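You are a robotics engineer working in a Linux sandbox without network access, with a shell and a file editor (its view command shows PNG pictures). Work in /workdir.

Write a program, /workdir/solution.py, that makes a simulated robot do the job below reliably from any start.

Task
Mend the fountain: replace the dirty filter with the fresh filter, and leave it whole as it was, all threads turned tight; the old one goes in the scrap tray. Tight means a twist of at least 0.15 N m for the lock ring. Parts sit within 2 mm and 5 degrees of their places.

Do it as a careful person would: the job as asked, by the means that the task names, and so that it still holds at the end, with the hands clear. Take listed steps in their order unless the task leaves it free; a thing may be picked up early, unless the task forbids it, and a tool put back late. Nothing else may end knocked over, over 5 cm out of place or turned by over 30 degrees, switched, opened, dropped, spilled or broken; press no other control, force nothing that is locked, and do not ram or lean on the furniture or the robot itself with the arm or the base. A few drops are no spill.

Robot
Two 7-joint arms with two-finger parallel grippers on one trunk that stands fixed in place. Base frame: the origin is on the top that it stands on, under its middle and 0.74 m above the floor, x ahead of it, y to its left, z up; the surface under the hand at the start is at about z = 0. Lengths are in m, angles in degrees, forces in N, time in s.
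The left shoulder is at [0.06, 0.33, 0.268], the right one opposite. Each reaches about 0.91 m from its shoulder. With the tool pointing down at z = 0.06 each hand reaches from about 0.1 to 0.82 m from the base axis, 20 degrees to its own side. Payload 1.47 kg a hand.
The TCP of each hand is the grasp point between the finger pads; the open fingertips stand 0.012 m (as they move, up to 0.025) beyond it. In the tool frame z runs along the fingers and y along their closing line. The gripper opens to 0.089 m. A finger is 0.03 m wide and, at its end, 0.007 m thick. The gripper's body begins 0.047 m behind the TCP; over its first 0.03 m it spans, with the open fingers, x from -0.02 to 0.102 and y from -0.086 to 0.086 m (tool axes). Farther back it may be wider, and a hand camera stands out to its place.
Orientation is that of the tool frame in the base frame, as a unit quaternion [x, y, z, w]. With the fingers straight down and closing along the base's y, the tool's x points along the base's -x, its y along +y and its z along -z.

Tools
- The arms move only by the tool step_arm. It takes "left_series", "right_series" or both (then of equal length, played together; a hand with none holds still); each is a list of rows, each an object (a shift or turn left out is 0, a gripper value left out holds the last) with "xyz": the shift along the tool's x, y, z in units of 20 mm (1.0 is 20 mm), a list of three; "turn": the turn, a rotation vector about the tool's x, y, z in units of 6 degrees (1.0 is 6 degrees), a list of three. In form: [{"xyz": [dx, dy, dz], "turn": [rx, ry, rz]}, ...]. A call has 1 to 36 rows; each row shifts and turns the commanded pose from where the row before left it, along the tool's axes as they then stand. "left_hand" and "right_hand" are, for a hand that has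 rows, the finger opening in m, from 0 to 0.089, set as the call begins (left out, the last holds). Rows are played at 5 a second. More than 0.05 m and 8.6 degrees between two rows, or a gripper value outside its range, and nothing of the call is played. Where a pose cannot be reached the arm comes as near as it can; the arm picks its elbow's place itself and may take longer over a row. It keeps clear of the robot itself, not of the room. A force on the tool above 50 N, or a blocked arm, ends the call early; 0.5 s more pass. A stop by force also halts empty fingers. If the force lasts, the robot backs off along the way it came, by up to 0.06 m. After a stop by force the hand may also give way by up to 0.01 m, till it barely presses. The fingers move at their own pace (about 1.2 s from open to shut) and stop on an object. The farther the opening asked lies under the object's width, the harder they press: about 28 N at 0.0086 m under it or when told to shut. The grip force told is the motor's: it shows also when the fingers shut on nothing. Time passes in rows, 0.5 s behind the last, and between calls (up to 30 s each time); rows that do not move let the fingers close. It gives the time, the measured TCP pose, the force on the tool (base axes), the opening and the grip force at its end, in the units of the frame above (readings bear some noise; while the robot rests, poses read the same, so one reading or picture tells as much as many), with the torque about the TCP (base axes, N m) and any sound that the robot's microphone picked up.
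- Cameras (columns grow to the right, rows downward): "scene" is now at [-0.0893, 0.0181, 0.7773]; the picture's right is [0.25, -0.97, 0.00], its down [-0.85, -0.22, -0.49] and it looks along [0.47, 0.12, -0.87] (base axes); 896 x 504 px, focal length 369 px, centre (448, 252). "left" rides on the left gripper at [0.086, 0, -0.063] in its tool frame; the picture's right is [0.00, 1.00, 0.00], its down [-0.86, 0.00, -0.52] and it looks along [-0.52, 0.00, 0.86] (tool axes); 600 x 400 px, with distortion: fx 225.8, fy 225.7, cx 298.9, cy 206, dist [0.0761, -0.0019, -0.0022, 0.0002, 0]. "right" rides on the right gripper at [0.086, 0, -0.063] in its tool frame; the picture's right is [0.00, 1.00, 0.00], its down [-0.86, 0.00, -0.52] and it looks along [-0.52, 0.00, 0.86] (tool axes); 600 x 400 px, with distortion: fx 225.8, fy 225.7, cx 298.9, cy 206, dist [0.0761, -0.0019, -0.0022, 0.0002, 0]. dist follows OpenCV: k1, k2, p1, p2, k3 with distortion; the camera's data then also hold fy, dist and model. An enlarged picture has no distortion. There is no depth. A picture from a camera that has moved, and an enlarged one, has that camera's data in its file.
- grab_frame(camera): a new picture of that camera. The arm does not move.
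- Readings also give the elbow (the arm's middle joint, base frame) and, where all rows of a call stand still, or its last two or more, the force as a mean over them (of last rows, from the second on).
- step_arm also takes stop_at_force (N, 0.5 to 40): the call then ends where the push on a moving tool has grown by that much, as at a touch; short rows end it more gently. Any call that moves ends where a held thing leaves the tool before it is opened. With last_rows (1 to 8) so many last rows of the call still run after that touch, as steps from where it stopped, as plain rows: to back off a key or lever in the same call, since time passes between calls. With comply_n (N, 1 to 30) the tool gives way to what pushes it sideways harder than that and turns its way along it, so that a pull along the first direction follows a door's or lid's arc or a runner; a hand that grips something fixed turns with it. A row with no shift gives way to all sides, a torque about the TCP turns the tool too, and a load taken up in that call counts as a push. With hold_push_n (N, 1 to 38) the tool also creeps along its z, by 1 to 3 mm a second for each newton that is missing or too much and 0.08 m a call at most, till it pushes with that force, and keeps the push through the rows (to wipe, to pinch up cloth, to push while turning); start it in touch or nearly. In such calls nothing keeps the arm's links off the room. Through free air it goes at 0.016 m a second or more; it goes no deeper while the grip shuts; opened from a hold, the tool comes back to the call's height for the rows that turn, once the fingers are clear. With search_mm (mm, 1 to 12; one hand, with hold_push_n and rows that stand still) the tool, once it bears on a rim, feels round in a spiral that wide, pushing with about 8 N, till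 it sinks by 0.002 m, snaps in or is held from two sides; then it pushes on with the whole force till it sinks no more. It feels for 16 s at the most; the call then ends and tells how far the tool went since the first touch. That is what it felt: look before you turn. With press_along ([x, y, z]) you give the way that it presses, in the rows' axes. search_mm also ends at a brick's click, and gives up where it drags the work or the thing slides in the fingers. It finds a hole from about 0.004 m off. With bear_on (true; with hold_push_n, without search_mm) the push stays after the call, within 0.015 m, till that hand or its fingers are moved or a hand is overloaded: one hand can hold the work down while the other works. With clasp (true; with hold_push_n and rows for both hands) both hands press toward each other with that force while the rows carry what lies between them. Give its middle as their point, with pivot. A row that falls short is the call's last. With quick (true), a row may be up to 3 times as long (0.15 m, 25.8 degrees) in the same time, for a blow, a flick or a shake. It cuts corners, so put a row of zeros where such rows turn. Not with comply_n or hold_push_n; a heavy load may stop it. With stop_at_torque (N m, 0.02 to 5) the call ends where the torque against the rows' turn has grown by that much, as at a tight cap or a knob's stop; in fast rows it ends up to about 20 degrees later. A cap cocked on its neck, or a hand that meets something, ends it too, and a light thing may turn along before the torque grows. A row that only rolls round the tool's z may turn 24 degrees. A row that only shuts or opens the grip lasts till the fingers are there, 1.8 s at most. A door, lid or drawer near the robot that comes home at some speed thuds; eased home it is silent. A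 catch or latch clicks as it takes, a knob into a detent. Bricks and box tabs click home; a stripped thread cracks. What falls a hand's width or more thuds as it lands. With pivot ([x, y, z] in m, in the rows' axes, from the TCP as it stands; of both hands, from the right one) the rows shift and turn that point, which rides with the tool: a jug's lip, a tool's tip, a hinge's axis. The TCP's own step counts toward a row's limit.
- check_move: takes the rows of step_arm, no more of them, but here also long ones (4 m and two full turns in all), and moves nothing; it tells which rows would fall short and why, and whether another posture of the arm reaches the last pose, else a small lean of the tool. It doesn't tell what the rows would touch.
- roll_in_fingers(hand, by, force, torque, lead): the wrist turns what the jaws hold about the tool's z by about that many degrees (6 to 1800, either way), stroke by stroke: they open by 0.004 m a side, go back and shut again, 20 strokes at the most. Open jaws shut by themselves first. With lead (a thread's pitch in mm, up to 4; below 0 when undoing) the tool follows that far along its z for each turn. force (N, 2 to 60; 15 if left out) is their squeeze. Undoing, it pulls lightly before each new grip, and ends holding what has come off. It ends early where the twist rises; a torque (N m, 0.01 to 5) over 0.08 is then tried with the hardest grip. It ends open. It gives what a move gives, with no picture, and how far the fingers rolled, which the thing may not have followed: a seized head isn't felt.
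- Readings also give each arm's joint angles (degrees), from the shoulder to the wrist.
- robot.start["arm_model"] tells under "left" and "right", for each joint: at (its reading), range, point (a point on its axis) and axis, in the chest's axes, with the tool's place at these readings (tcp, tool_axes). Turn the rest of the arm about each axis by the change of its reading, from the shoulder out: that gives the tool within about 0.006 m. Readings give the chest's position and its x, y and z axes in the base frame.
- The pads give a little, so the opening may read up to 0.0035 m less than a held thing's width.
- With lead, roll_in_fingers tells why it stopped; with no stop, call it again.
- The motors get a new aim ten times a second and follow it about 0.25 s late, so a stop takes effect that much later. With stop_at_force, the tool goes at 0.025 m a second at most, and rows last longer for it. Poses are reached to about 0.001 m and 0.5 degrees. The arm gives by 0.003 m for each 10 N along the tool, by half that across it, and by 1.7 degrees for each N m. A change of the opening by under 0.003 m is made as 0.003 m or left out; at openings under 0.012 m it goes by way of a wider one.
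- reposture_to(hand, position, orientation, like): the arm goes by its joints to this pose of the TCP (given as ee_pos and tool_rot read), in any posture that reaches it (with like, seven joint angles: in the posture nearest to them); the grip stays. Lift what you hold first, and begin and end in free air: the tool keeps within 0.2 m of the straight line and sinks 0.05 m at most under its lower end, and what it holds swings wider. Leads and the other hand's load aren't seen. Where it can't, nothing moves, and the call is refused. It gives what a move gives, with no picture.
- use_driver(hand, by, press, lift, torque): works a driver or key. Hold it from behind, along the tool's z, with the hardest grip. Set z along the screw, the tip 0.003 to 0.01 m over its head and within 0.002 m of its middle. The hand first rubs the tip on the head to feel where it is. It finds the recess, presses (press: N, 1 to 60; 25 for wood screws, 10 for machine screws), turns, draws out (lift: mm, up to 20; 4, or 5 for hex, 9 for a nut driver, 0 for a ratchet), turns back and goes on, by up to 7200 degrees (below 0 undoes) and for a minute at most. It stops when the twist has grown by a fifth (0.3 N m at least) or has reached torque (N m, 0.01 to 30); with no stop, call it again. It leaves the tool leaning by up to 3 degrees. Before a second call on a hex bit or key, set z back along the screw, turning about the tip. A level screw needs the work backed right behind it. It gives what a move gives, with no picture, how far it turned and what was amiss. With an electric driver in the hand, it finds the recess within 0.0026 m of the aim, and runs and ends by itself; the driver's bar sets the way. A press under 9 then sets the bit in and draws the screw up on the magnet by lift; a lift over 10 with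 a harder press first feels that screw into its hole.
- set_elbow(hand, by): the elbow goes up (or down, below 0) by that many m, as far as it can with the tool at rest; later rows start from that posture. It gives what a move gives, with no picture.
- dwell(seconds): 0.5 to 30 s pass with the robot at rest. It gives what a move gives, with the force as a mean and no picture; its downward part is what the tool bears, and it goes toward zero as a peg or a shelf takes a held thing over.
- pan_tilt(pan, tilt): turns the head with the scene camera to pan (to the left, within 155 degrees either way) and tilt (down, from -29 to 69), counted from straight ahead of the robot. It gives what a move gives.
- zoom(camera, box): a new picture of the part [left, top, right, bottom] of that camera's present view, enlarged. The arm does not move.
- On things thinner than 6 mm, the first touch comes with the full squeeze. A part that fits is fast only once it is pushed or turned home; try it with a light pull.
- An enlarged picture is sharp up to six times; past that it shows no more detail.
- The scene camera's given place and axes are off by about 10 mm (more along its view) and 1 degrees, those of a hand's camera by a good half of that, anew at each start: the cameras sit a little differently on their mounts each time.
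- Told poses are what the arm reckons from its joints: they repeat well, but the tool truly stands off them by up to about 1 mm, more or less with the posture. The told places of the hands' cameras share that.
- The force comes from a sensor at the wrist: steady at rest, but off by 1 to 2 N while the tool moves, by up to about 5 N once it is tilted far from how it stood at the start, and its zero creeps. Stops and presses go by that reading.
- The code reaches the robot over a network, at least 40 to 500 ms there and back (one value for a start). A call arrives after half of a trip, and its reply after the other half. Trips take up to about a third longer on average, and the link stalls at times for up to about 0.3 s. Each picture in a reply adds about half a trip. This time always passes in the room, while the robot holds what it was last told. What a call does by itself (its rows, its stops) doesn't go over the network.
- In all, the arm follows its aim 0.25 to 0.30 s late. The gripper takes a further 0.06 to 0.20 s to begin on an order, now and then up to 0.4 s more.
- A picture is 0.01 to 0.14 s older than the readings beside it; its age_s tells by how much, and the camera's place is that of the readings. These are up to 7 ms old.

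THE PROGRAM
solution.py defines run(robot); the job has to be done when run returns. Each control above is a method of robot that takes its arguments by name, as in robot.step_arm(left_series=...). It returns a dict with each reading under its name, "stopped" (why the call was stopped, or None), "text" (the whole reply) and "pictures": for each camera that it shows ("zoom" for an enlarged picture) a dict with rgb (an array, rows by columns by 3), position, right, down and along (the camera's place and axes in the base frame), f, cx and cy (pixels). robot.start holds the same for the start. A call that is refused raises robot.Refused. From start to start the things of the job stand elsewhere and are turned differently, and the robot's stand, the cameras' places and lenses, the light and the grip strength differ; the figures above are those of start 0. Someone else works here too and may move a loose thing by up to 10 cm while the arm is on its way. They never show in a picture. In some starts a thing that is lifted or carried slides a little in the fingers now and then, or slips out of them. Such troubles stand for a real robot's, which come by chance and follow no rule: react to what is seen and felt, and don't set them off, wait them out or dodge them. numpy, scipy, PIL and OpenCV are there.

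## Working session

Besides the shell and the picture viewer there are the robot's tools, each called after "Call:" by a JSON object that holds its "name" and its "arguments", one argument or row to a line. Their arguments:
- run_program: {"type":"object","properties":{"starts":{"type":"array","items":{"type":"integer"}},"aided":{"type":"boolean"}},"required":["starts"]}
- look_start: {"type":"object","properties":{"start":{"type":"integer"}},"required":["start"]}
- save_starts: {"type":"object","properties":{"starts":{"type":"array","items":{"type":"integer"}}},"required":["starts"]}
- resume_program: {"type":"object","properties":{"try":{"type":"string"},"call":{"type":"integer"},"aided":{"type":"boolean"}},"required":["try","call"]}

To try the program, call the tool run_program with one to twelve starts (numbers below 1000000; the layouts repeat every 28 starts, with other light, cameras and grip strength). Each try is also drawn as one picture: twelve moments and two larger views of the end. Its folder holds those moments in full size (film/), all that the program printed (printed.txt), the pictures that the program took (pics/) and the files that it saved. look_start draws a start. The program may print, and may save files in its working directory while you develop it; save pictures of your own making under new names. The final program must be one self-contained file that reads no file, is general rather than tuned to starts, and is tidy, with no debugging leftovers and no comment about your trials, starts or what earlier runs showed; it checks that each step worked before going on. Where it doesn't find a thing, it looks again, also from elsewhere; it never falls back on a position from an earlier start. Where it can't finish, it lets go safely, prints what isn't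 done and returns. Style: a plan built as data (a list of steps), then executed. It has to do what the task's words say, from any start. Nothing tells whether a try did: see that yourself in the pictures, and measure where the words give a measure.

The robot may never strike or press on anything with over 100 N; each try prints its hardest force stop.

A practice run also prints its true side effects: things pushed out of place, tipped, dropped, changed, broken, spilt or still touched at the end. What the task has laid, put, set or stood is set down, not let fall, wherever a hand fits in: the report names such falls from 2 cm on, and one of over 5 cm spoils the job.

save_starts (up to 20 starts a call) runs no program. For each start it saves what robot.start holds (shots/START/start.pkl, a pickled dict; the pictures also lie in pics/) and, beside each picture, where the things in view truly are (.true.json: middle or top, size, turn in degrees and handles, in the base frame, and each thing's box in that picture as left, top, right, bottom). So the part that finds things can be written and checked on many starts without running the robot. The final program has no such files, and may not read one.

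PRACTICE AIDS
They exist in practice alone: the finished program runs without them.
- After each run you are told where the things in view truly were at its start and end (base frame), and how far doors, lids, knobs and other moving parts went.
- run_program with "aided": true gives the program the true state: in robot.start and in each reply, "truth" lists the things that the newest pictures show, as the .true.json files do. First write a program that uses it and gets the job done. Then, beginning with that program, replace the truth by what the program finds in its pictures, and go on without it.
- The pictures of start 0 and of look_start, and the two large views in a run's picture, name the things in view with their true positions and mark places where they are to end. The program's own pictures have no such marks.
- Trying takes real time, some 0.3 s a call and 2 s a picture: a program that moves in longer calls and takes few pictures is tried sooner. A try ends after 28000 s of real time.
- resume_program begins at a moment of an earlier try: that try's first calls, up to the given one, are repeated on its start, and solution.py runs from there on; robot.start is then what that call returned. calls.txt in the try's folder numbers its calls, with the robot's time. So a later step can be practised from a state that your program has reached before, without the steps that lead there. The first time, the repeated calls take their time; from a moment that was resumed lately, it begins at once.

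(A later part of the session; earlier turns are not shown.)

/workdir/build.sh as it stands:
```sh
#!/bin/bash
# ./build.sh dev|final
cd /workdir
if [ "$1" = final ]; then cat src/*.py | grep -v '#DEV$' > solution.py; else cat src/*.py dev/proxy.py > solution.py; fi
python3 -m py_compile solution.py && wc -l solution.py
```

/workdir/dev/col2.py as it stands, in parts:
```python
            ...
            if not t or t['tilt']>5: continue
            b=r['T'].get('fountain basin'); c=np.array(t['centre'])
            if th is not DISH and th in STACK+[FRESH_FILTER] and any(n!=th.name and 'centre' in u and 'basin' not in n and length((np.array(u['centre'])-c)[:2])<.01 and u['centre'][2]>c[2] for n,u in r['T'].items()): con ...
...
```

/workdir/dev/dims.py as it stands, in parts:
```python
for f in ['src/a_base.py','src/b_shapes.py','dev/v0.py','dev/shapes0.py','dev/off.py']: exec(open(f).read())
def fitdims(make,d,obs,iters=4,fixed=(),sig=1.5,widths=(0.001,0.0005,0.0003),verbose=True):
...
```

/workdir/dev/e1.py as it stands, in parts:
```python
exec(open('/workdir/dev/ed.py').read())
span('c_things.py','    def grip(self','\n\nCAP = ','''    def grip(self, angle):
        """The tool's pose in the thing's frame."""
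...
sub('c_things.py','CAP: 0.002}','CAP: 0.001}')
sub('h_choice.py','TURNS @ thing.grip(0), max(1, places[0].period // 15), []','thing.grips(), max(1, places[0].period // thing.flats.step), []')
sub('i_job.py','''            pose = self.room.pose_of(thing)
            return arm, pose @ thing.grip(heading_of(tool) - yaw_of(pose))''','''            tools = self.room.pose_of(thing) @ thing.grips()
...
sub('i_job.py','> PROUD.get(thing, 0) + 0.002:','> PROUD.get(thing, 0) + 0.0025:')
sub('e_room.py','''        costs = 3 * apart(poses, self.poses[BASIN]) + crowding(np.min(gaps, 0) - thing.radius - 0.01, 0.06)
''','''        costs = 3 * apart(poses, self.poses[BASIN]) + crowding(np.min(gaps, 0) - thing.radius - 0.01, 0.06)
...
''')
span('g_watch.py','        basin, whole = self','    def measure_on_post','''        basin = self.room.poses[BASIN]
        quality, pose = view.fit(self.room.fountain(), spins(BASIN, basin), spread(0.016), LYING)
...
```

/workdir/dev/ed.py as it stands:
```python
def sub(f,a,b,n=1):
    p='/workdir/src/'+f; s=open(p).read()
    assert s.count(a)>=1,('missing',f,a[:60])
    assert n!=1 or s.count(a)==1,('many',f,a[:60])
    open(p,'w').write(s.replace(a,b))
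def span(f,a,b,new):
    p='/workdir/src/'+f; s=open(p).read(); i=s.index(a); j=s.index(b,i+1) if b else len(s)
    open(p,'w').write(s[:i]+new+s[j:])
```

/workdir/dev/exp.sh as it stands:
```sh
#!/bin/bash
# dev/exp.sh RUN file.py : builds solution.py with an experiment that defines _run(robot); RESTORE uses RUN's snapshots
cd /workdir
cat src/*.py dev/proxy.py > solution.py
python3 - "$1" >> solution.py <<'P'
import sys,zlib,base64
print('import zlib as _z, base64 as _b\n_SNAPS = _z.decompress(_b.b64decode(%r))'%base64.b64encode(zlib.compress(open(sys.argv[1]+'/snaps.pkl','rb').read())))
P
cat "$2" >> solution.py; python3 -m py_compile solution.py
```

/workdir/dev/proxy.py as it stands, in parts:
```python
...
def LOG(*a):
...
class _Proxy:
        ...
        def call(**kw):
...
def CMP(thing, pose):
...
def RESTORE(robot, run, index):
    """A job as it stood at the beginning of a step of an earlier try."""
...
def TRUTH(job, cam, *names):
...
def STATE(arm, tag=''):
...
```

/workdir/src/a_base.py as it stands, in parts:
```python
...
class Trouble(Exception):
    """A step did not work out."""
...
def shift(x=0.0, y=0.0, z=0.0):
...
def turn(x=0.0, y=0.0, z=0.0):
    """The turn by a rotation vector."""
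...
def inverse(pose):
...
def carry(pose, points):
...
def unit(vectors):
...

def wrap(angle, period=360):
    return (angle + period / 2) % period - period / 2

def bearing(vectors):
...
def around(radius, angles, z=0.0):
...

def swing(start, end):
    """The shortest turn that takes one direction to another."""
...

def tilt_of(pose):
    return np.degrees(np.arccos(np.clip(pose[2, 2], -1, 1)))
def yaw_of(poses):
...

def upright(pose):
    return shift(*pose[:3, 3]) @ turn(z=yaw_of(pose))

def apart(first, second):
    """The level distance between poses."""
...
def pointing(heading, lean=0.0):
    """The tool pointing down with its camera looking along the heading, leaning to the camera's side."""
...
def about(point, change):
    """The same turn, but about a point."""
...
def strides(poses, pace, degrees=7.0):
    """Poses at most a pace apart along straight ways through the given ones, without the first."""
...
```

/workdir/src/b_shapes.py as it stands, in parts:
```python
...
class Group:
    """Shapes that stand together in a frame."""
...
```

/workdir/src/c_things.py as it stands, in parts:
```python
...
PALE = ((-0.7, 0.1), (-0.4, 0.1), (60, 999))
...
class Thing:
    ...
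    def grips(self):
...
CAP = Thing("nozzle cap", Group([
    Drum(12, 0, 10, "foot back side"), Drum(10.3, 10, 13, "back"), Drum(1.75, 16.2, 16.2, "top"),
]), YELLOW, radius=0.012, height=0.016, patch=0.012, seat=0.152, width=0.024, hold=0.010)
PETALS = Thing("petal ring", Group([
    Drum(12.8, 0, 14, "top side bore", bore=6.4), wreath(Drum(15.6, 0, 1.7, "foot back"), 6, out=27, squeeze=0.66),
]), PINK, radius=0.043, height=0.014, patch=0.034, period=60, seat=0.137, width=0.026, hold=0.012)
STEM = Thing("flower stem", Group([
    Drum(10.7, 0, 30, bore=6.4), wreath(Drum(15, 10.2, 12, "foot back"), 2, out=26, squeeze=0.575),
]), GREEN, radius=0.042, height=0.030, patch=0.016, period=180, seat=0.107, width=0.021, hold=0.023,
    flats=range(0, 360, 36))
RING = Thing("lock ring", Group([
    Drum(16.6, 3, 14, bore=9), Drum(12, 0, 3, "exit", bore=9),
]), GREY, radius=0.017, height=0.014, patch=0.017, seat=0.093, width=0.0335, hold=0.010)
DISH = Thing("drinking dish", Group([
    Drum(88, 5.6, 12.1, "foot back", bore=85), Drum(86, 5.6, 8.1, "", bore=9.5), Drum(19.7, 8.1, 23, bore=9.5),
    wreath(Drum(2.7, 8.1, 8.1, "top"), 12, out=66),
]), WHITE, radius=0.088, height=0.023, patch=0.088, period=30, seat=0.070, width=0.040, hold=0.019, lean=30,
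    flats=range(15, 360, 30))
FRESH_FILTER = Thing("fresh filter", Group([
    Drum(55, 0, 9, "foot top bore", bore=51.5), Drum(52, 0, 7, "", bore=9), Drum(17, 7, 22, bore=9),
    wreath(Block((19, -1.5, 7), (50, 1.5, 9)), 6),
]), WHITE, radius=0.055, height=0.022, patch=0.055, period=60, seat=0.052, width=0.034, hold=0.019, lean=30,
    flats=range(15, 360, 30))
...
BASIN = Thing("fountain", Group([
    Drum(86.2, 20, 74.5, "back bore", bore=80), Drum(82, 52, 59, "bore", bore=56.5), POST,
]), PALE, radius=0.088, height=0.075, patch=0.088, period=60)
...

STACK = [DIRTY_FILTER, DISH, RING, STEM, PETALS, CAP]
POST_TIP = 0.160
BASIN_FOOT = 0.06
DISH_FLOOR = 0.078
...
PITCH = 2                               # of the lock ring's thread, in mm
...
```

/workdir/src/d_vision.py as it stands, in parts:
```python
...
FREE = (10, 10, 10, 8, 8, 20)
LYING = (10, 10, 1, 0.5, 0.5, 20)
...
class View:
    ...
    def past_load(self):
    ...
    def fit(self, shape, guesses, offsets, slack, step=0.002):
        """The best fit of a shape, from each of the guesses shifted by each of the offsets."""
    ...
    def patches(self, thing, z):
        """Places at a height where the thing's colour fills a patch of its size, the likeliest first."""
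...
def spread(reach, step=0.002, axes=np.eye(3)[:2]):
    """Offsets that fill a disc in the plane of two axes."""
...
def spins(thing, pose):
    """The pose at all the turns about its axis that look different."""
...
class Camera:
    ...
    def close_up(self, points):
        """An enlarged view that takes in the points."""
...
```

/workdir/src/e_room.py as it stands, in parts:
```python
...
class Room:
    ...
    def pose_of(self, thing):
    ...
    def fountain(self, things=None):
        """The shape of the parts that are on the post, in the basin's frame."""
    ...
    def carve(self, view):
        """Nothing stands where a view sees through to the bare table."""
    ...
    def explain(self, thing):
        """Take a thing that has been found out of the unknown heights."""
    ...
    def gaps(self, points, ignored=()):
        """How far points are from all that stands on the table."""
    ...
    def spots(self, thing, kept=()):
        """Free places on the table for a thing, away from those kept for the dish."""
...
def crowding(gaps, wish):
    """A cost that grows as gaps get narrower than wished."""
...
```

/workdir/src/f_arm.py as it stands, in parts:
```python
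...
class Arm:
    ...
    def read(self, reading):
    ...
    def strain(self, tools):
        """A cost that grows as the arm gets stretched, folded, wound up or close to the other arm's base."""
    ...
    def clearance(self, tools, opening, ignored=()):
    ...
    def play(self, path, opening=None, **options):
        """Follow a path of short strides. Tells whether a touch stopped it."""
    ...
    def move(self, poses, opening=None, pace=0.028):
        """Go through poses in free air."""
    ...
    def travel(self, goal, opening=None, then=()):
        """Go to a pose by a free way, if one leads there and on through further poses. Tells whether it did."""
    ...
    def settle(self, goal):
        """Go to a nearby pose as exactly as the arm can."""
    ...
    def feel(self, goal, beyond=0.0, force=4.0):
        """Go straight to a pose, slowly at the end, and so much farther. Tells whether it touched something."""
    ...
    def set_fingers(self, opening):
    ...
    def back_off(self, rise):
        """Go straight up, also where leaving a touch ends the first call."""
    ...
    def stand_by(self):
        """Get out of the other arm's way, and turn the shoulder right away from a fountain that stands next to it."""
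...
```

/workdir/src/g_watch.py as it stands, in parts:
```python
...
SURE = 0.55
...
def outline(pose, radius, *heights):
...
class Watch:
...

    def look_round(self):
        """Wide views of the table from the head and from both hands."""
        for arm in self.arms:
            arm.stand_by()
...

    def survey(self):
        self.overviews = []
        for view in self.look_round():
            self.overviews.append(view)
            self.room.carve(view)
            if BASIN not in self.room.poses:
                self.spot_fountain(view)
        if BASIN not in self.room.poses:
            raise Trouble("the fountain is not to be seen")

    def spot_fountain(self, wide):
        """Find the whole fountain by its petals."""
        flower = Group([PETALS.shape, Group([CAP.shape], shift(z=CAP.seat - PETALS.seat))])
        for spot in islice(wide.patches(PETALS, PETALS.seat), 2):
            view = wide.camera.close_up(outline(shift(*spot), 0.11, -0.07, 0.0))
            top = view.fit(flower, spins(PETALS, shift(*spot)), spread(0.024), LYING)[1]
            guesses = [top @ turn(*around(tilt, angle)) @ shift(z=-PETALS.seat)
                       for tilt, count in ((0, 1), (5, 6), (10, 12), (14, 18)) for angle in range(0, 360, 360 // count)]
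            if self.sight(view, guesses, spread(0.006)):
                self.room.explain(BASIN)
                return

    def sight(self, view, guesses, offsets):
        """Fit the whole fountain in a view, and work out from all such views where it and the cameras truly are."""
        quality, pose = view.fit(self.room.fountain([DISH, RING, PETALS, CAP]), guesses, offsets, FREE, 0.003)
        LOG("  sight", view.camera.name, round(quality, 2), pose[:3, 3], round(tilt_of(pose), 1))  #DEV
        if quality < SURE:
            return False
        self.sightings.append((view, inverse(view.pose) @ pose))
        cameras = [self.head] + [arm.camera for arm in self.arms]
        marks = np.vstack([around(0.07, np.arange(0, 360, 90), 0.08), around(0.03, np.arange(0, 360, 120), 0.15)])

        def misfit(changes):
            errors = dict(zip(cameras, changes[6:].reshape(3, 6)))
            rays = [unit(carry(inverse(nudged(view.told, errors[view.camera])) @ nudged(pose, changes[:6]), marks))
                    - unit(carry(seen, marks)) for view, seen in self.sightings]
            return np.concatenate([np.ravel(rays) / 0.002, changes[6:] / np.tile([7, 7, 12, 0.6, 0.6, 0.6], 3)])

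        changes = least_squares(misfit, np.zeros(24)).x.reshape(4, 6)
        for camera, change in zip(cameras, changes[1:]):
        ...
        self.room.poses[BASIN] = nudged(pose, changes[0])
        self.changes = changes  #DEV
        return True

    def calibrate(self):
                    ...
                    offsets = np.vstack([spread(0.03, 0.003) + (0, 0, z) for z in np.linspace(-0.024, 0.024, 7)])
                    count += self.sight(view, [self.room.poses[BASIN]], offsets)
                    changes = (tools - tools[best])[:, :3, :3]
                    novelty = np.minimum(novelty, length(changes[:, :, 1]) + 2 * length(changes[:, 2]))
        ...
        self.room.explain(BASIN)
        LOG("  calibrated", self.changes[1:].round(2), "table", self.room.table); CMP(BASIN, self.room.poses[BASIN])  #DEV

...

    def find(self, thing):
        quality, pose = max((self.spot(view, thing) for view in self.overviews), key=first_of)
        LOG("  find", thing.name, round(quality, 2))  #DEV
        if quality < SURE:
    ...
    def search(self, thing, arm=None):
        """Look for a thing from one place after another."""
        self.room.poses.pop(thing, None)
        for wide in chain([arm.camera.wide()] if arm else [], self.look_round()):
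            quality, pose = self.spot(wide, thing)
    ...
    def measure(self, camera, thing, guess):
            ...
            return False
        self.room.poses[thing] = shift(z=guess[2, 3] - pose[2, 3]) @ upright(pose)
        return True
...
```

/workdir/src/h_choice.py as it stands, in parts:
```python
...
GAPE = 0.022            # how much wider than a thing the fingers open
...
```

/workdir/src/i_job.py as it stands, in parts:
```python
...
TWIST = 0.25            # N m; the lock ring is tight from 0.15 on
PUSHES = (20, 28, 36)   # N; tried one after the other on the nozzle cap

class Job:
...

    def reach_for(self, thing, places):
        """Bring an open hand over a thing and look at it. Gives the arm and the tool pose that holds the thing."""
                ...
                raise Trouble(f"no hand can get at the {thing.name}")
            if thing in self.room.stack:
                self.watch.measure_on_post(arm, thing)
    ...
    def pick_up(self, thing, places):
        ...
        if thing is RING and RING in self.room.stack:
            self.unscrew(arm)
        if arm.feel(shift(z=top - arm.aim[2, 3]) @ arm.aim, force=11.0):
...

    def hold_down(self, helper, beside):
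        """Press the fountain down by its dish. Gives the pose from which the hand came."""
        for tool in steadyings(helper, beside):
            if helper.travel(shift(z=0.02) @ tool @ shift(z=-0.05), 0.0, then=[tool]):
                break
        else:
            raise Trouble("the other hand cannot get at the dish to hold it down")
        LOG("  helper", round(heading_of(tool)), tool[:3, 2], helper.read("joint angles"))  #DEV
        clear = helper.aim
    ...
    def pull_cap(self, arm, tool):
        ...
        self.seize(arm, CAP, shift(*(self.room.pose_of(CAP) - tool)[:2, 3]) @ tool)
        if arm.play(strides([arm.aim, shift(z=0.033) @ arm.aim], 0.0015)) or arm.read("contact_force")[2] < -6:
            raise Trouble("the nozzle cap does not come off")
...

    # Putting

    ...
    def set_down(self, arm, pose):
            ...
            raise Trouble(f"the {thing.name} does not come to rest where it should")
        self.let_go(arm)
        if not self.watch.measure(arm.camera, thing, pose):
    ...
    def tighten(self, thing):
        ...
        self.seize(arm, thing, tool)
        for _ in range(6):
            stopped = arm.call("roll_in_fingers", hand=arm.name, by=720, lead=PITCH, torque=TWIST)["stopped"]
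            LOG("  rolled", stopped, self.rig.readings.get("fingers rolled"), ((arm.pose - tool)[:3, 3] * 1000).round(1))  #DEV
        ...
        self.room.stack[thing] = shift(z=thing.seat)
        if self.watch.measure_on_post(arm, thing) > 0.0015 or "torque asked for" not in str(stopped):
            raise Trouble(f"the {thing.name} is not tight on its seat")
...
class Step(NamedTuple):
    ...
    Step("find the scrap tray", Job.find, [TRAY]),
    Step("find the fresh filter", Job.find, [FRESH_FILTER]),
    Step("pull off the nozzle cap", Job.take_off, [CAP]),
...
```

```bash
cd /workdir && d=$(ls -d runs/* | tail -1); cat $d/log.txt | sed 's/fountain basin//; s/fresh filter//; s/ T \[.*//' ; python3 dev/mont.py 3 600 $(ls $d/pics/*.png | tail -3)
```

```text
True
near p [128.9, -724.0, 59.4] F [-0.1, 0.2, -0.1]
push p [131.9, -712.3, 59.8] F [-0.2, -0.4, 0.2]
   truth  [158.0, -599.0, 93.0] y-93.0 t13;  [145.0, -658.0, 10.0] y-47.0 t0;
push p [134.3, -701.4, 59.6] F [-0.2, -1.7, -0.5]
   truth  [158.0, -599.0, 93.0] y-93.0 t13;  [145.0, -658.0, 10.0] y-47.0 t0;
push p [136.9, -691.6, 59.2] F [-2.0, -6.1, -2.3]
   truth  [161.0, -589.0, 92.0] y-93.0 t12;  [147.0, -652.0, 10.0] y-47.0 t0;
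push p [139.5, -679.5, 59.1] F [-2.4, -6.9, -1.8]
   truth  [164.0, -577.0, 92.0] y-93.0 t12;  [149.0, -640.0, 10.0] y-47.0 t0;
push p [141.9, -668.6, 59.6] F [-2.4, -8.2, -2.4]
   truth  [166.0, -567.0, 92.0] y-93.0 t12;  [151.0, -630.0, 10.0] y-48.0 t0;
push p [144.9, -657.4, 59.1] F [-2.2, -8.1, -2.5]
   truth  [169.0, -555.0, 92.0] y-93.0 t12;  [154.0, -620.0, 10.0] y-47.0 t0;
push p [147.7, -645.0, 59.1] F [-1.9, -6.8, -1.3]
   truth  [172.0, -543.0, 92.0] y-93.0 t12;  [156.0, -608.0, 10.0] y-47.0 t0;
push p [150.7, -634.0, 59.2] F [-2.1, -7.7, -2.2]
   truth  [175.0, -532.0, 92.0] y-93.0 t12;  [159.0, -598.0, 10.0] y-46.0 t0;
push p [153.4, -622.3, 59.2] F [-2.2, -6.6, -1.6]
   truth  [177.0, -521.0, 92.0] y-93.0 t12;  [162.0, -587.0, 10.0] y-46.0 t0;
   truth  [177.0, -521.0, 92.0] y-93.0 t12;  [162.0, -587.0, 10.0] y-46.0 t0;
real 103 cpu 1 {'check_move': [2, 0.6], 'step_arm': [14, 83.8], 'grab_frame': [10, 18.3], 'zoom': [1, 0.6]}
```

View /workdir/dev/m.jpg

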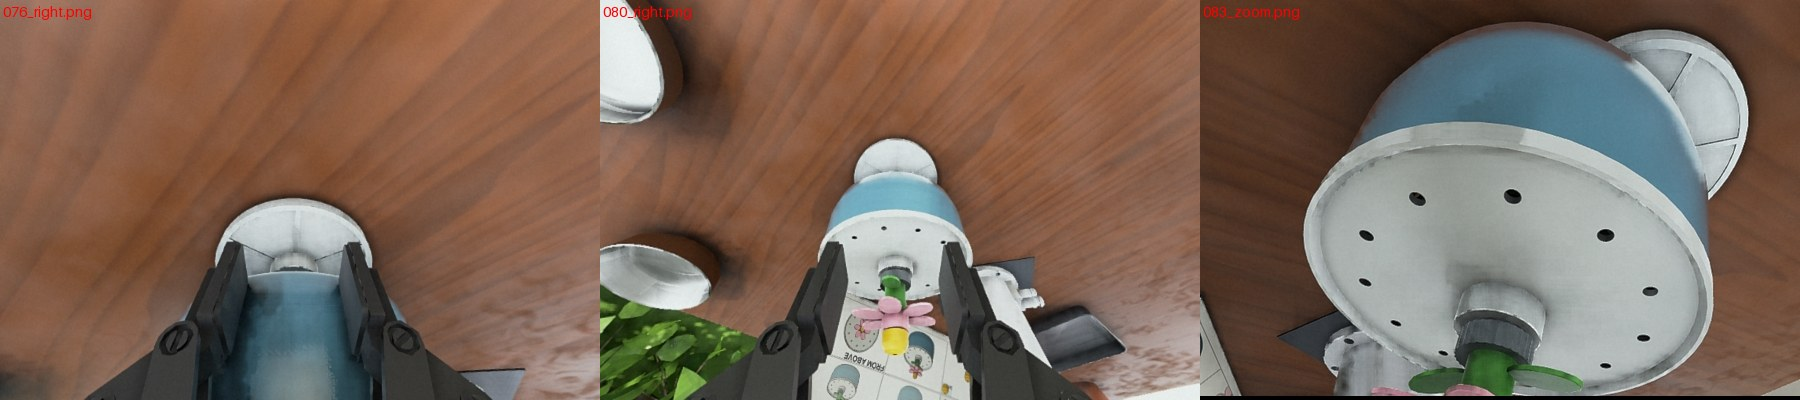

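```bash
cd /workdir && cat > dev/x.py <<'E'
def _run(robot):
    job = RESTORE(robot, None, 3); room = job.room; arm = job.arms[1]
    basin = room.poses[BASIN]; room.table = outline(basin, 0.073, 0.0)[:, 2].min()
    F = np.array([0.145, -0.658, room.table]); out = unit((F - basin[:3, 3]) * (1, 1, 0))
    tool = shift(*basin[:2, 3], room.table + 0.029) @ shift(*0.10 * out) @ pointing(bearing(out) + 180, 32) @ shift(0.015, 0, -0.022)
    LOG(arm.travel(shift(z=0.12) @ tool, 0.056, then=[tool]))
    arm.move([tool], pace=0.012); STATE(arm, 'near')
    LOG(arm.feel(shift(*-0.015 * out) @ tool, beyond=0.03, force=3.0), ((arm.pose - tool)[:3, 3] @ out) + 0.1); STATE(arm, 'touch'); TRUTH(job, 'right', 'basin', 'fresh')
    for f, u in ((0.008, 0.006), (0.008, 0.006), (0.02, 0.002), (0.02, 0.0), (0.02, 0.0), (0, -0.013), (-0.005, 0), (-0.005, 0), (-0.01, 0)):
        arm.play(strides([arm.aim, shift(*-f * out + (0, 0, u)) @ arm.aim], 0.002))
        STATE(arm, 'push'); TRUTH(job, 'right', 'basin', 'fresh')
    arm.move([shift(*0.02 * out) @ arm.aim])
    arm.back_off(0.10); TRUTH(job, 'right', 'basin', 'fresh')
E
dev/exp.sh runs/022_start10 dev/x.py
```

```text
(no output)
```

Call:
{"name": "resume_program", "arguments": {
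  "try": "022_start10",
  "call": 38,
  "aided": true
}}

```text
start 10: the program ran to its end; ended at 123 s after 26 calls; force stops 0; side effects: none; picture: runs/025_start10/film.png
truly, at the start (base frame, m): fountain basin middle [0.158, -0.599, 0.093], turned -93.0 degrees; drinking dish middle [0.158, -0.598, 0.094], turned -93.0 degrees; fresh filter middle [0.145, -0.658, 0.01], turned -47.0 degrees; flower stem middle [0.16, -0.589, 0.134], turned -93.0 degrees; petal ring middle [0.161, -0.584, 0.155], turned -92.0 degrees; lock ring middle [0.159, -0.594, 0.112], turned -93.0 degrees; nozzle cap middle [0.162, -0.582, 0.171], turned -93.0 degrees; scrap top [-0.092, -0.14, 0.003], turned -57.0 degrees; fountain leaflet middle [0.255, -0.176, 0.131], turned -49.0 degrees; clay flowerpot middle [0.119, 0.114, 0.062], turned -57.0 degrees; steel cat dish middle [0.387, -0.783, 0.02], turned -57.0 degrees
truly, at the end (base frame, m): fountain basin middle [0.172, -0.541, 0.083], turned -94.0 degrees; drinking dish middle [0.172, -0.541, 0.085], turned -94.0 degrees; fresh filter middle [0.145, -0.658, 0.011], turned -47.0 degrees; flower stem middle [0.172, -0.538, 0.125], turned -95.0 degrees; petal ring middle [0.173, -0.537, 0.147], turned -94.0 degrees; lock ring middle [0.173, -0.54, 0.103], turned -94.0 degrees; nozzle cap middle [0.174, -0.536, 0.164], turned -94.0 degrees; scrap top [-0.092, -0.14, 0.003], turned -57.0 degrees; steel cat dish middle [0.53, -0.525, 0.02], turned -57.0 degrees
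```

```bash
cd /workdir && d=$(ls -d runs/* | tail -1); cat $d/log.txt | sed 's/fountain basin//; s/fresh filter//; s/ T \[.*//' | tr '\n' '~' | sed 's/~   truth/ /g' | tr '~' '\n'
```

```text
True
near p [125.9, -738.0, 38.7] F [-0.6, 0.9, 0.8]
True 0.0669
touch p [133.4, -704.8, 39.8] F [-1.1, 0.6, -0.3]   [158.0, -599.0, 93.0] y-93.0 t13;  [145.0, -658.0, 10.0] y-47.0 t0;
push p [134.1, -699.3, 44.3] F [-2.4, -4.1, -5.1]   [160.0, -592.0, 94.0] y-93.0 t14;  [145.0, -658.0, 10.0] y-47.0 t0;
push p [135.7, -692.7, 51.8] F [-2.3, -5.7, -3.9]   [162.0, -583.0, 97.0] y-93.0 t17;  [145.0, -658.0, 10.0] y-47.0 t0;
push p [140.8, -672.3, 52.5] F [-2.7, -5.1, -4.0]   [168.0, -562.0, 97.0] y-93.0 t18;  [145.0, -658.0, 10.0] y-47.0 t0;
push p [145.4, -653.0, 52.5] F [-2.4, -4.1, -4.2]   [172.0, -543.0, 97.0] y-93.0 t18;  [145.0, -658.0, 10.0] y-47.0 t0;
push p [149.6, -636.0, 52.6] F [-2.8, -7.1, -3.3]   [176.0, -525.0, 97.0] y-93.0 t17;  [145.0, -658.0, 10.0] y-47.0 t0;
push p [150.4, -635.1, 38.5] F [-2.2, -5.7, -4.9]   [176.0, -530.0, 92.0] y-93.0 t12;  [145.0, -658.0, 10.0] y-47.0 t0;
push p [149.6, -636.0, 37.2] F [-0.8, -2.1, -5.9]   [175.0, -531.0, 91.0] y-94.0 t11;  [145.0, -658.0, 10.0] y-47.0 t0;
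push p [148.2, -643.9, 39.9] F [-2.5, -2.6, -2.0]   [172.0, -541.0, 83.0] y-94.0 t4;  [145.0, -658.0, 11.0] y-47.0 t1;
push p [145.7, -651.1, 39.8] F [-0.3, 1.2, 0.9]   [172.0, -541.0, 83.0] y-94.0 t4;  [145.0, -658.0, 11.0] y-47.0 t1;   [172.0, -541.0, 83.0] y-94.0 t4;  [145.0, -658.0, 11.0] y-47.0 t1;
real 96 cpu 1 {'check_move': [1, 0.3], 'step_arm': [14, 79.1], 'grab_frame': [11, 16.9]}
```

```bash
cd /workdir && tail -1 runs/025_start10/calls.txt | cut -c1-100; cat > dev/x.py <<'E'
def _run(robot):
    job = RESTORE(robot, None, 3); room = job.room; arm = job.arms[1]
    basin = room.poses[BASIN]; room.table = outline(basin, 0.073, 0.0)[:, 2].min()
    F = shift(0.145, -0.658, room.table) @ turn(z=-47); out = unit((F - basin)[:3, 3] * (1, 1, 0))
    tools = F @ FRESH_FILTER.grips(); tool = tools[np.argmin(tools[:, :3, 2] @ out)]
    room.poses[FRESH_FILTER] = F
    arm.move([tool @ shift(z=-0.10)]); 
    LOG(arm.feel(tool)); STATE(arm, 'at'); arm.set_fingers(0.0); STATE(arm, 'grip'); TRUTH(job, 'right', 'basin', 'fresh')
    for f in (0.01, 0.02, 0.02):
        arm.play(strides([arm.aim, shift(*f * out) @ arm.aim], 0.002))
        STATE(arm, 'pull'); TRUTH(job, 'right', 'basin', 'fresh')
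    inner = carry(arm.aim @ inverse(tool), F[:3, 3] - 0.055 * out)
    arm.play(strides([arm.aim, about(inner, turn(*15 * np.cross(out, (0, 0, 1)))) @ arm.aim], 0.002))
    STATE(arm, 'tilt'); TRUTH(job, 'right', 'basin', 'fresh')
    for f in (0.01, 0.01, 0.02):
        arm.play(strides([arm.aim, shift(*f * out) @ arm.aim], 0.002))
        STATE(arm, 'pull'); TRUTH(job, 'right', 'basin', 'fresh')
E
dev/exp.sh runs/022_start10 dev/x.py
```

```text
64 122.7 s grab_frame
```

Call:
{"name": "resume_program", "arguments": {
  "try": "025_start10",
  "call": 64,
  "aided": true
}}

```text
start 10: the program ran to its end; ended at 156 s after 18 calls; force stops 0; side effects: ff filter is still touched; picture: runs/026_start10/film.png
truly, at the start (base frame, m): fountain basin middle [0.158, -0.599, 0.093], turned -93.0 degrees; drinking dish middle [0.158, -0.598, 0.094], turned -93.0 degrees; fresh filter middle [0.145, -0.658, 0.01], turned -47.0 degrees; flower stem middle [0.16, -0.589, 0.134], turned -93.0 degrees; petal ring middle [0.161, -0.584, 0.155], turned -92.0 degrees; lock ring middle [0.159, -0.594, 0.112], turned -93.0 degrees; nozzle cap middle [0.162, -0.582, 0.171], turned -93.0 degrees; scrap top [-0.092, -0.14, 0.003], turned -57.0 degrees; fountain leaflet middle [0.255, -0.176, 0.131], turned -49.0 degrees; clay flowerpot middle [0.119, 0.114, 0.062], turned -57.0 degrees; steel cat dish middle [0.387, -0.783, 0.02], turned -57.0 degrees
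truly, at the end (base frame, m): fountain basin middle [0.167, -0.56, 0.079], turned -94.0 degrees; drinking dish middle [0.167, -0.56, 0.08], turned -94.0 degrees; fresh filter middle [0.125, -0.739, 0.024], turned -46.0 degrees; petal ring middle [0.168, -0.561, 0.143], turned -114.0 degrees; scrap top [-0.092, -0.14, 0.003], turned -57.0 degrees
```

```bash
cd /workdir && cat > dev/last.sh <<'E'
#!/bin/bash
d=$(ls -d /workdir/runs/* | tail -1); cat $d/log.txt | sed 's/fountain basin//; s/fresh filter//; s/stopped in row.*//; s/\.0\b//g; s/, /,/g' | tr '\n' '~' | sed 's/~   truth/ /g' | tr '~' '\n' | cut -c1-220
E
chmod +x dev/last.sh; dev/last.sh
```

```text
False
at p [145.3,-662.4,37.2] F [-0.4,0.6,1.4] T [-0.17,-0.06,-0.04] w 55.9 
grip p [145.2,-662.6,37.3] F [-0.2,0.3,1.8] T [-0.19,-0.03,-0.03] w 32.9    [172,-541,83] y-94 t4;  [145,-658,10] y-47 t0;
pull p [143.3,-667.5,37.1] F [0.6,8.6,4.7] T [-0.09,-0.15,-0.12] w 32.9    [171,-545,83] y-94 t4;  [143,-662,10] y-47 t0;
pull p [138.8,-687.8,37.2] F [1.4,6.4,3.9] T [-0.02,-0.13,-0.12] w 32.9    [168,-557,83] y-94 t4;  [139,-683,10] y-47 t0;
pull p [132.3,-709.6,37.1] F [0,0.8,1.5] T [-0.15,-0.02,-0.02] w 32.9    [167,-560,79] y-94 t0;  [132,-705,10] y-47 t0;
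tilt p [135.9,-698.7,51.7] F [-0.1,0.5,-0.1] T [-0.08,-0.01,0] w 32.9    [167,-560,79] y-94 t0;  [134,-701,24] y-46 t15;
pull p [132.5,-708.2,51.1] F [0.3,0.3,0] T [-0.05,0.05,0.01] w 32.9    [167,-560,79] y-94 t0;  [131,-710,24] y-46 t15;
pull p [130.7,-718,51.8] F [0.2,0.8,0.5] T [-0.14,0.02,0.01] w 32.9    [167,-560,79] y-94 t0;  [129,-720,24] y-46 t15;
pull p [126.9,-737.4,51.9] F [0.3,0.7,0.3] T [-0.13,0.03,0.01] w 32.9    [167,-560,79] y-94 t0;  [125,-740,24] y-46 t15;
real 53 cpu 1 {'step_arm': [10,43.6],'grab_frame': [8,9.1]}
```

```bash
cd /workdir && cp -r src dev/src_v2
python3 - <<'E'
exec(open('dev/ed.py').read())
span('a_base.py','def swing(','def tilt_of','')
sub('a_base.py','''def wrap(''','''def level(vector):
    """The level direction of a vector."""
    return unit(vector * (1, 1, 0))


def wrap(''')
sub('c_things.py','BASIN_FOOT = 0.06','BASIN_FOOT = 0.073')
sub('c_things.py','''
STACK = [''','''FLOWER = replace(PETALS, shape=Group([PETALS.shape, Group([CAP.shape], shift(z=CAP.seat - PETALS.seat))]))
BRIM = replace(DISH, colour=PALE, period=0)

STACK = [''')
sub('e_room.py','LEVEL','LAYER',0)
span('g_watch.py','    def survey(self):','        cameras = [self.head]','''    def survey(self):
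        self.overviews = []
        for wide in self.look_round():
            self.overviews.append(wide)
            self.room.carve(wide)
            if not self.sightings and (view := self.spot_fountain(wide)):
                self.sight(view)
        if not self.sightings:
            raise Trouble("the fountain is not to be seen")

    def search_fountain(self, arm=None):
        if not any(map(self.spot_fountain, self.look_round(arm))):
            raise Trouble("the fountain is not to be seen")

    def spot_fountain(self, wide):
        """Find the fountain by its flower or its brim, however it is tilted. Gives the close view of it."""
        mark = FLOWER if CAP in self.room.stack else BRIM
        tilts = [turn(*around(tilt, angle)) for tilt, count in ((0, 1), (5, 6), (10, 12), (14, 18))
                 for angle in range(0, 360, 360 // count)]
        for spot in islice(wide.patches(mark, self.room.table + mark.seat), 3):
            view = wide.camera.close_up(outline(shift(*spot[:2], self.room.table), 0.11, 0.07, 0.14)).past_load()
            top = view.fit(mark.shape, spins(mark, shift(*spot)), spread(0.024), LYING)[1]
            if self.fit_fountain(view, top @ tilts @ shift(z=-mark.seat), spread(0.006)):
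                return view
        return None

    def fit_fountain(self, view, guesses, offsets):
        quality, pose = view.fit(self.room.fountain(set(self.room.stack) - {STEM}), guesses, offsets, FREE, 0.003)
        LOG("  sight", view.camera.name, round(quality, 2), pose[:3, 3], round(tilt_of(pose), 1)); CMP(BASIN, pose)  #DEV
        if quality > SURE:
            self.room.poses[BASIN] = pose
            self.room.explain(BASIN)
        return quality > SURE

    def sight(self, view):
        """Work out from this view of the fountain and all earlier ones where it and the cameras truly are."""
        pose = self.room.poses[BASIN]
        self.sightings.append((view, inverse(view.pose) @ pose))
''')
sub('g_watch.py','''        self.changes = changes  #DEV
        return True
''','''        self.changes = changes  #DEV
''')
sub('g_watch.py','''                    count += self.sight(view, [self.room.poses[BASIN]], offsets)
''','''                    if self.fit_fountain(view, [self.room.poses[BASIN]], offsets):
                        self.sight(view)
                        count += 1
''')
sub('g_watch.py','''        self.room.explain(BASIN)
        LOG("  calibrated"''','''        LOG("  calibrated"''')
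sub('g_watch.py','''    def look_round(self):
        """Wide views of the table from the head and from both hands."""
''','''    def look_round(self, first=None):
        """Wide views of the table: from the first arm where it is, from the head, and from both hands."""
        if first:
            yield first.camera.wide()
''')
sub('g_watch.py','chain([arm.camera.wide()] if arm else [], self.look_round())','self.look_round(arm)')
open('src/h_choice.py','a').write('''

def wheelings(room, arms):
    """The arms and tool poses with the fingertips before the raised edge of the fountain, the easiest first."""
    basin, options = room.poses[BASIN], []
    for arm, angle in product(arms, range(-60, 61, 10)):
        start = shift(*basin[:2, 3], room.table) @ turn(z=bearing(basin[:3, 2]) + angle)
        places = np.array([start, start @ shift(x=WHEELED + 0.03)])
        tools = places @ shift(-0.1, 0, 0.027) @ pointing(0, 30) @ shift(0.015, 0, -0.022)
        gap = min(*arm.clearance(tools, FORK, [BASIN, *STACK]), *room.gaps(places[:, :3, 3], [BASIN, *STACK]) - 0.06)
        options.append((arm.strain(tools).max() + crowding(gap, 0.04) + (angle / 40) ** 2, arm, tools[0]))
    LOG("  wheelings", [round(float(o[0]), 1) for o in options])  #DEV
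    return varied(options)
''')
sub('h_choice.py','''TURNS = ''','''FORK = 0.056            # their opening under the fountain's edge
WHEELED = 0.08          # how far the fountain has to go to come off a filter's hub
TURNS = ''')
span('i_job.py','    def reach_for(','            if thing in self.room.stack:','''    def approach(self, thing, options, lift, opening):
        """Bring a hand over the first tool pose of the options that it can get to. Gives that option."""
        for arm, tool in options:
            arm.other.stand_by()
            if arm.travel(lift @ tool, opening, then=[tool]):
                return arm, tool
        raise Trouble(f"no hand can get at the {thing.name}")

    def reach_for(self, thing, places):
        """Bring an open hand over a thing and look at it. Gives the arm and the tool pose that holds the thing."""
        for _ in range(4):
            if self.room.pose_of(thing) is None:
                self.watch.search(thing)
            guess = self.room.pose_of(thing)
            options = holds(self.arms, thing, guess, places)
            arm, tool = self.approach(thing, options, rise(self.room, thing, guess), thing.width + GAPE)
''')
sub('i_job.py','self.unscrew(arm)','self.unscrew(arm, tool)')
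span('i_job.py','    def hold_down(','        LOG("  helper"','''    def hold_down(self, helper, beside):
        """Press the fountain down by its dish, if the hand can get there. Gives the pose from which it came."""
        for tool in steadyings(helper, beside):
            if helper.travel(shift(z=0.02) @ tool @ shift(z=-0.05), 0.0, then=[tool]):
                break
        else:
            return None
''')
span('i_job.py','        if arm.play(strides([arm.aim, shift(z=0.033)','    # Putting','''        seated = arm.aim
        if arm.play(strides([seated, shift(z=0.02) @ seated], 0.0015)) or arm.read("contact_force")[2] < -6:
            LOG("  pulled", arm.read("contact_force"))  #DEV
            arm.move([seated], pace=0.002)
            raise Trouble("the nozzle cap does not come off")
        del self.room.stack[CAP]
        if clear is not None:
            arm.other.back_off(0.02)
            arm.other.move([clear])

    def screw(self, arm, tool, way, **options):
        """Turn the lock ring in strokes about the tool pose. Gives the reason why they stopped."""
        for _ in range(16):
            arm.set_fingers(RING.width + 0.012)
            arm.move([shift(z=arm.aim[2, 3] - tool[2, 3]) @ tool @ turn(z=-way * STROKE / 2)])
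            arm.settle(shift(*(tool - arm.aim)[:2, 3]) @ arm.aim)
            reply = arm.call("roll_in_fingers", hand=arm.name, by=way * STROKE, lead=way * PITCH, **options)
            if reply["stopped"]:
                LOG("  rolled", _, reply["stopped"], reply.get("fingers rolled"), ((arm.pose - tool)[:3, 3] * 1000).round(1))  #DEV
                return reply["stopped"]
        return ""

    def unscrew(self, arm, tool):
        if "come off" not in self.screw(arm, tool, -1):
            raise Trouble("the lock ring does not come off")
        arm.set_fingers(0.0)

    # Getting the fountain off a thing

    def wheel_fountain(self):
        """Lift the fountain's raised edge on the fingers and push it ahead like a barrow."""
        arm, tool = self.approach(BASIN, wheelings(self.room, self.arms), shift(z=0.12), FORK)
        ahead = level(tool[:3, 2])
        if arm.feel(tool) or not arm.feel(shift(*0.015 * ahead) @ tool, beyond=0.03, force=3.0):
            raise Trouble("the fountain's edge is not felt where it is seen")
        LOG("  edge", (arm.pose - tool)[:3, 3] @ ahead)  #DEV
        arm.move([shift(*way * ahead + (0, 0, 0.012)) @ arm.aim for way in (0.016, WHEELED)], pace=0.002)
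        arm.feel(shift(z=-0.012) @ arm.aim, force=12.0)
        arm.feel(shift(*-0.035 * ahead) @ arm.aim, force=16.0)
        arm.back_off(0.2)
        self.watch.search_fountain(arm)

    def draw_out(self, thing):
        """Drag a thing by its hub from under the fountain's raised edge."""
        basin = self.room.poses[BASIN]
        self.room.poses[thing] = shift(*-0.115 * level(basin[:3, 2])) @ shift(*basin[:2, 3], self.room.table)
        self.room.explain(thing)
        arm, tool = self.reach_for(thing, self.room.spots(thing))
        self.seize(arm, thing, tool)
        arm.move([shift(*-0.06 * level(tool[:3, 2])) @ arm.aim], pace=0.002)
        self.room.poses[thing] = upright(arm.load_pose)
        self.let_go(arm)
        arm.back_off(0.12)
        self.watch.search_fountain(arm)

''')
sub('i_job.py','''    def find(self, thing):
        self.watch.find(thing)
''','''    def free(self, thing):
        if tilt_of(self.room.poses[BASIN]) > ON_HUB:
            self.wheel_fountain()
        if ON_HUB > tilt_of(self.room.poses[BASIN]) > ON_RIM:
            self.draw_out(thing)
        if tilt_of(self.room.poses[BASIN]) > ON_RIM:
            raise Trouble("the fountain does not stand level")
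        self.room.poses[BASIN] = upright(self.room.poses[BASIN])
        self.room.poses[BASIN][2, 3] = self.room.table

    def find(self, thing):
        if thing not in self.room.poses:
            self.watch.find(thing)
''')
span('i_job.py','''        for _ in range(6):
            stopped''','        self.let_go(arm)','''        stopped = self.screw(arm, tool, 1, torque=TWIST)
''')
sub('i_job.py','not in str(stopped)','not in stopped')
sub('i_job.py','''PUSHES =''','''STROKE = 120            # of the wrist on the lock ring
ON_HUB, ON_RIM = 6, 1.8 # tilts from which on the fountain stands on these parts of a filter
PUSHES =''')
sub('i_job.py','''    Step("find the fresh filter"''','''    Step("free the fresh filter if the fountain stands on it", Job.free, [FRESH_FILTER]),
    Step("find the fresh filter"''')
E
sed -i 's/LEVEL/LAYER/g' dev/proxy.py dev/env.py
grep -h "calibrated" runs/021*/log.txt -A1 | paste - - - | sed 's/.*table/table/' | cut -c1-90;  for d in runs/021*; do grep "sight" $d/log.txt | tail -1; done
```

```text
table 0.0002	      vs truth  [0.1, -0.1, 0.3] 0 tilt 0 [55]	--
table 0.0001	      vs truth  [0.1, -0.4, 1.1] 0 tilt 0 [54]	--
table -0.0045	      vs truth  [-0.1, 0.8, 1.6] 0 tilt 0 [56]	--
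table -0.0054	      vs truth  [0.5, 0.5, 0.8] 0 tilt 0 [54]	--
table -0.0037	      vs truth  [-0.1, 0.0, 1.3] 0 tilt 0 [52]	--
table -0.0015	      vs truth  [0.1, 0.3, -0.3] 0 tilt 0 [54]	--
table -0.0071	      vs truth  [-0.8, 0.5, 1.0] 0 tilt 0 [68]	--
table -0.0001	      vs truth  [-0.5, 0.4, 1.1] 0 tilt 0 [53]	--
table -0.0063	      vs truth  [-0.3, -0.2, 0.8] 0 tilt 0 [52]	--
table -0.002	      vs truth  [0.1, 0.3, 1.1] 0 tilt 0 [53]	--
table -0.003	      vs truth  [0.4, -0.7, 1.1] -1 tilt 0 [52]	--
table -0.0027	      vs truth  [0.3, -0.3, 0.4] 0 tilt 0 [53]	
  sight right 0.84 [0.2815, 0.1152, 0.0006] 0.1
  sight right 0.88 [0.2546, 0.1464, 0.0007] 0.0
  sight right 0.78 [0.198, -0.137, -0.0042] 0.3
  sight right 0.84 [0.2479, 0.2624, -0.0054] 0.4
  sight right 0.87 [0.3181, 0.2471, -0.0031] 0.3
  sight right 0.87 [0.2254, 0.2307, -0.0008] 0.3
  sight right 0.75 [0.0822, 0.1747, -0.0069] 0.2
  sight right 0.87 [0.2862, -0.2046, 0.0003] 0.3
  sight right 0.87 [0.1951, 0.1462, -0.0066] 0.2
  sight right 0.86 [0.2301, 0.1562, -0.0018] 0.0
  sight right 0.86 [0.2278, 0.0754, -0.0025] 0.1
  sight right 0.84 [0.1744, 0.1385, -0.0023] 0.2
```

```bash
cd /workdir && python3 - <<'E'
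exec(open('dev/ed.py').read())
span('a_base.py','def upright(','def apart','''def upright(pose, z):
    """The pose set upright at a height."""
    return shift(*pose[:2, 3], z) @ turn(z=yaw_of(pose))


''')
sub('g_watch.py','shift(z=guess[2, 3] - pose[2, 3]) @ upright(pose)','upright(pose, guess[2, 3])')
sub('i_job.py','''        self.room.poses[BASIN] = upright(self.room.poses[BASIN])
        self.room.poses[BASIN][2, 3] = self.room.table
''','''        self.room.poses[BASIN] = upright(self.room.poses[BASIN], self.room.table)
''')
sub('i_job.py','upright(arm.load_pose)','upright(arm.load_pose, self.room.table)')
sub('i_job.py','@ shift(*basin[:2, 3], self.room.table)','@ upright(basin, self.room.table)')
E
./build.sh dev
```

```text
1517 solution.py
```

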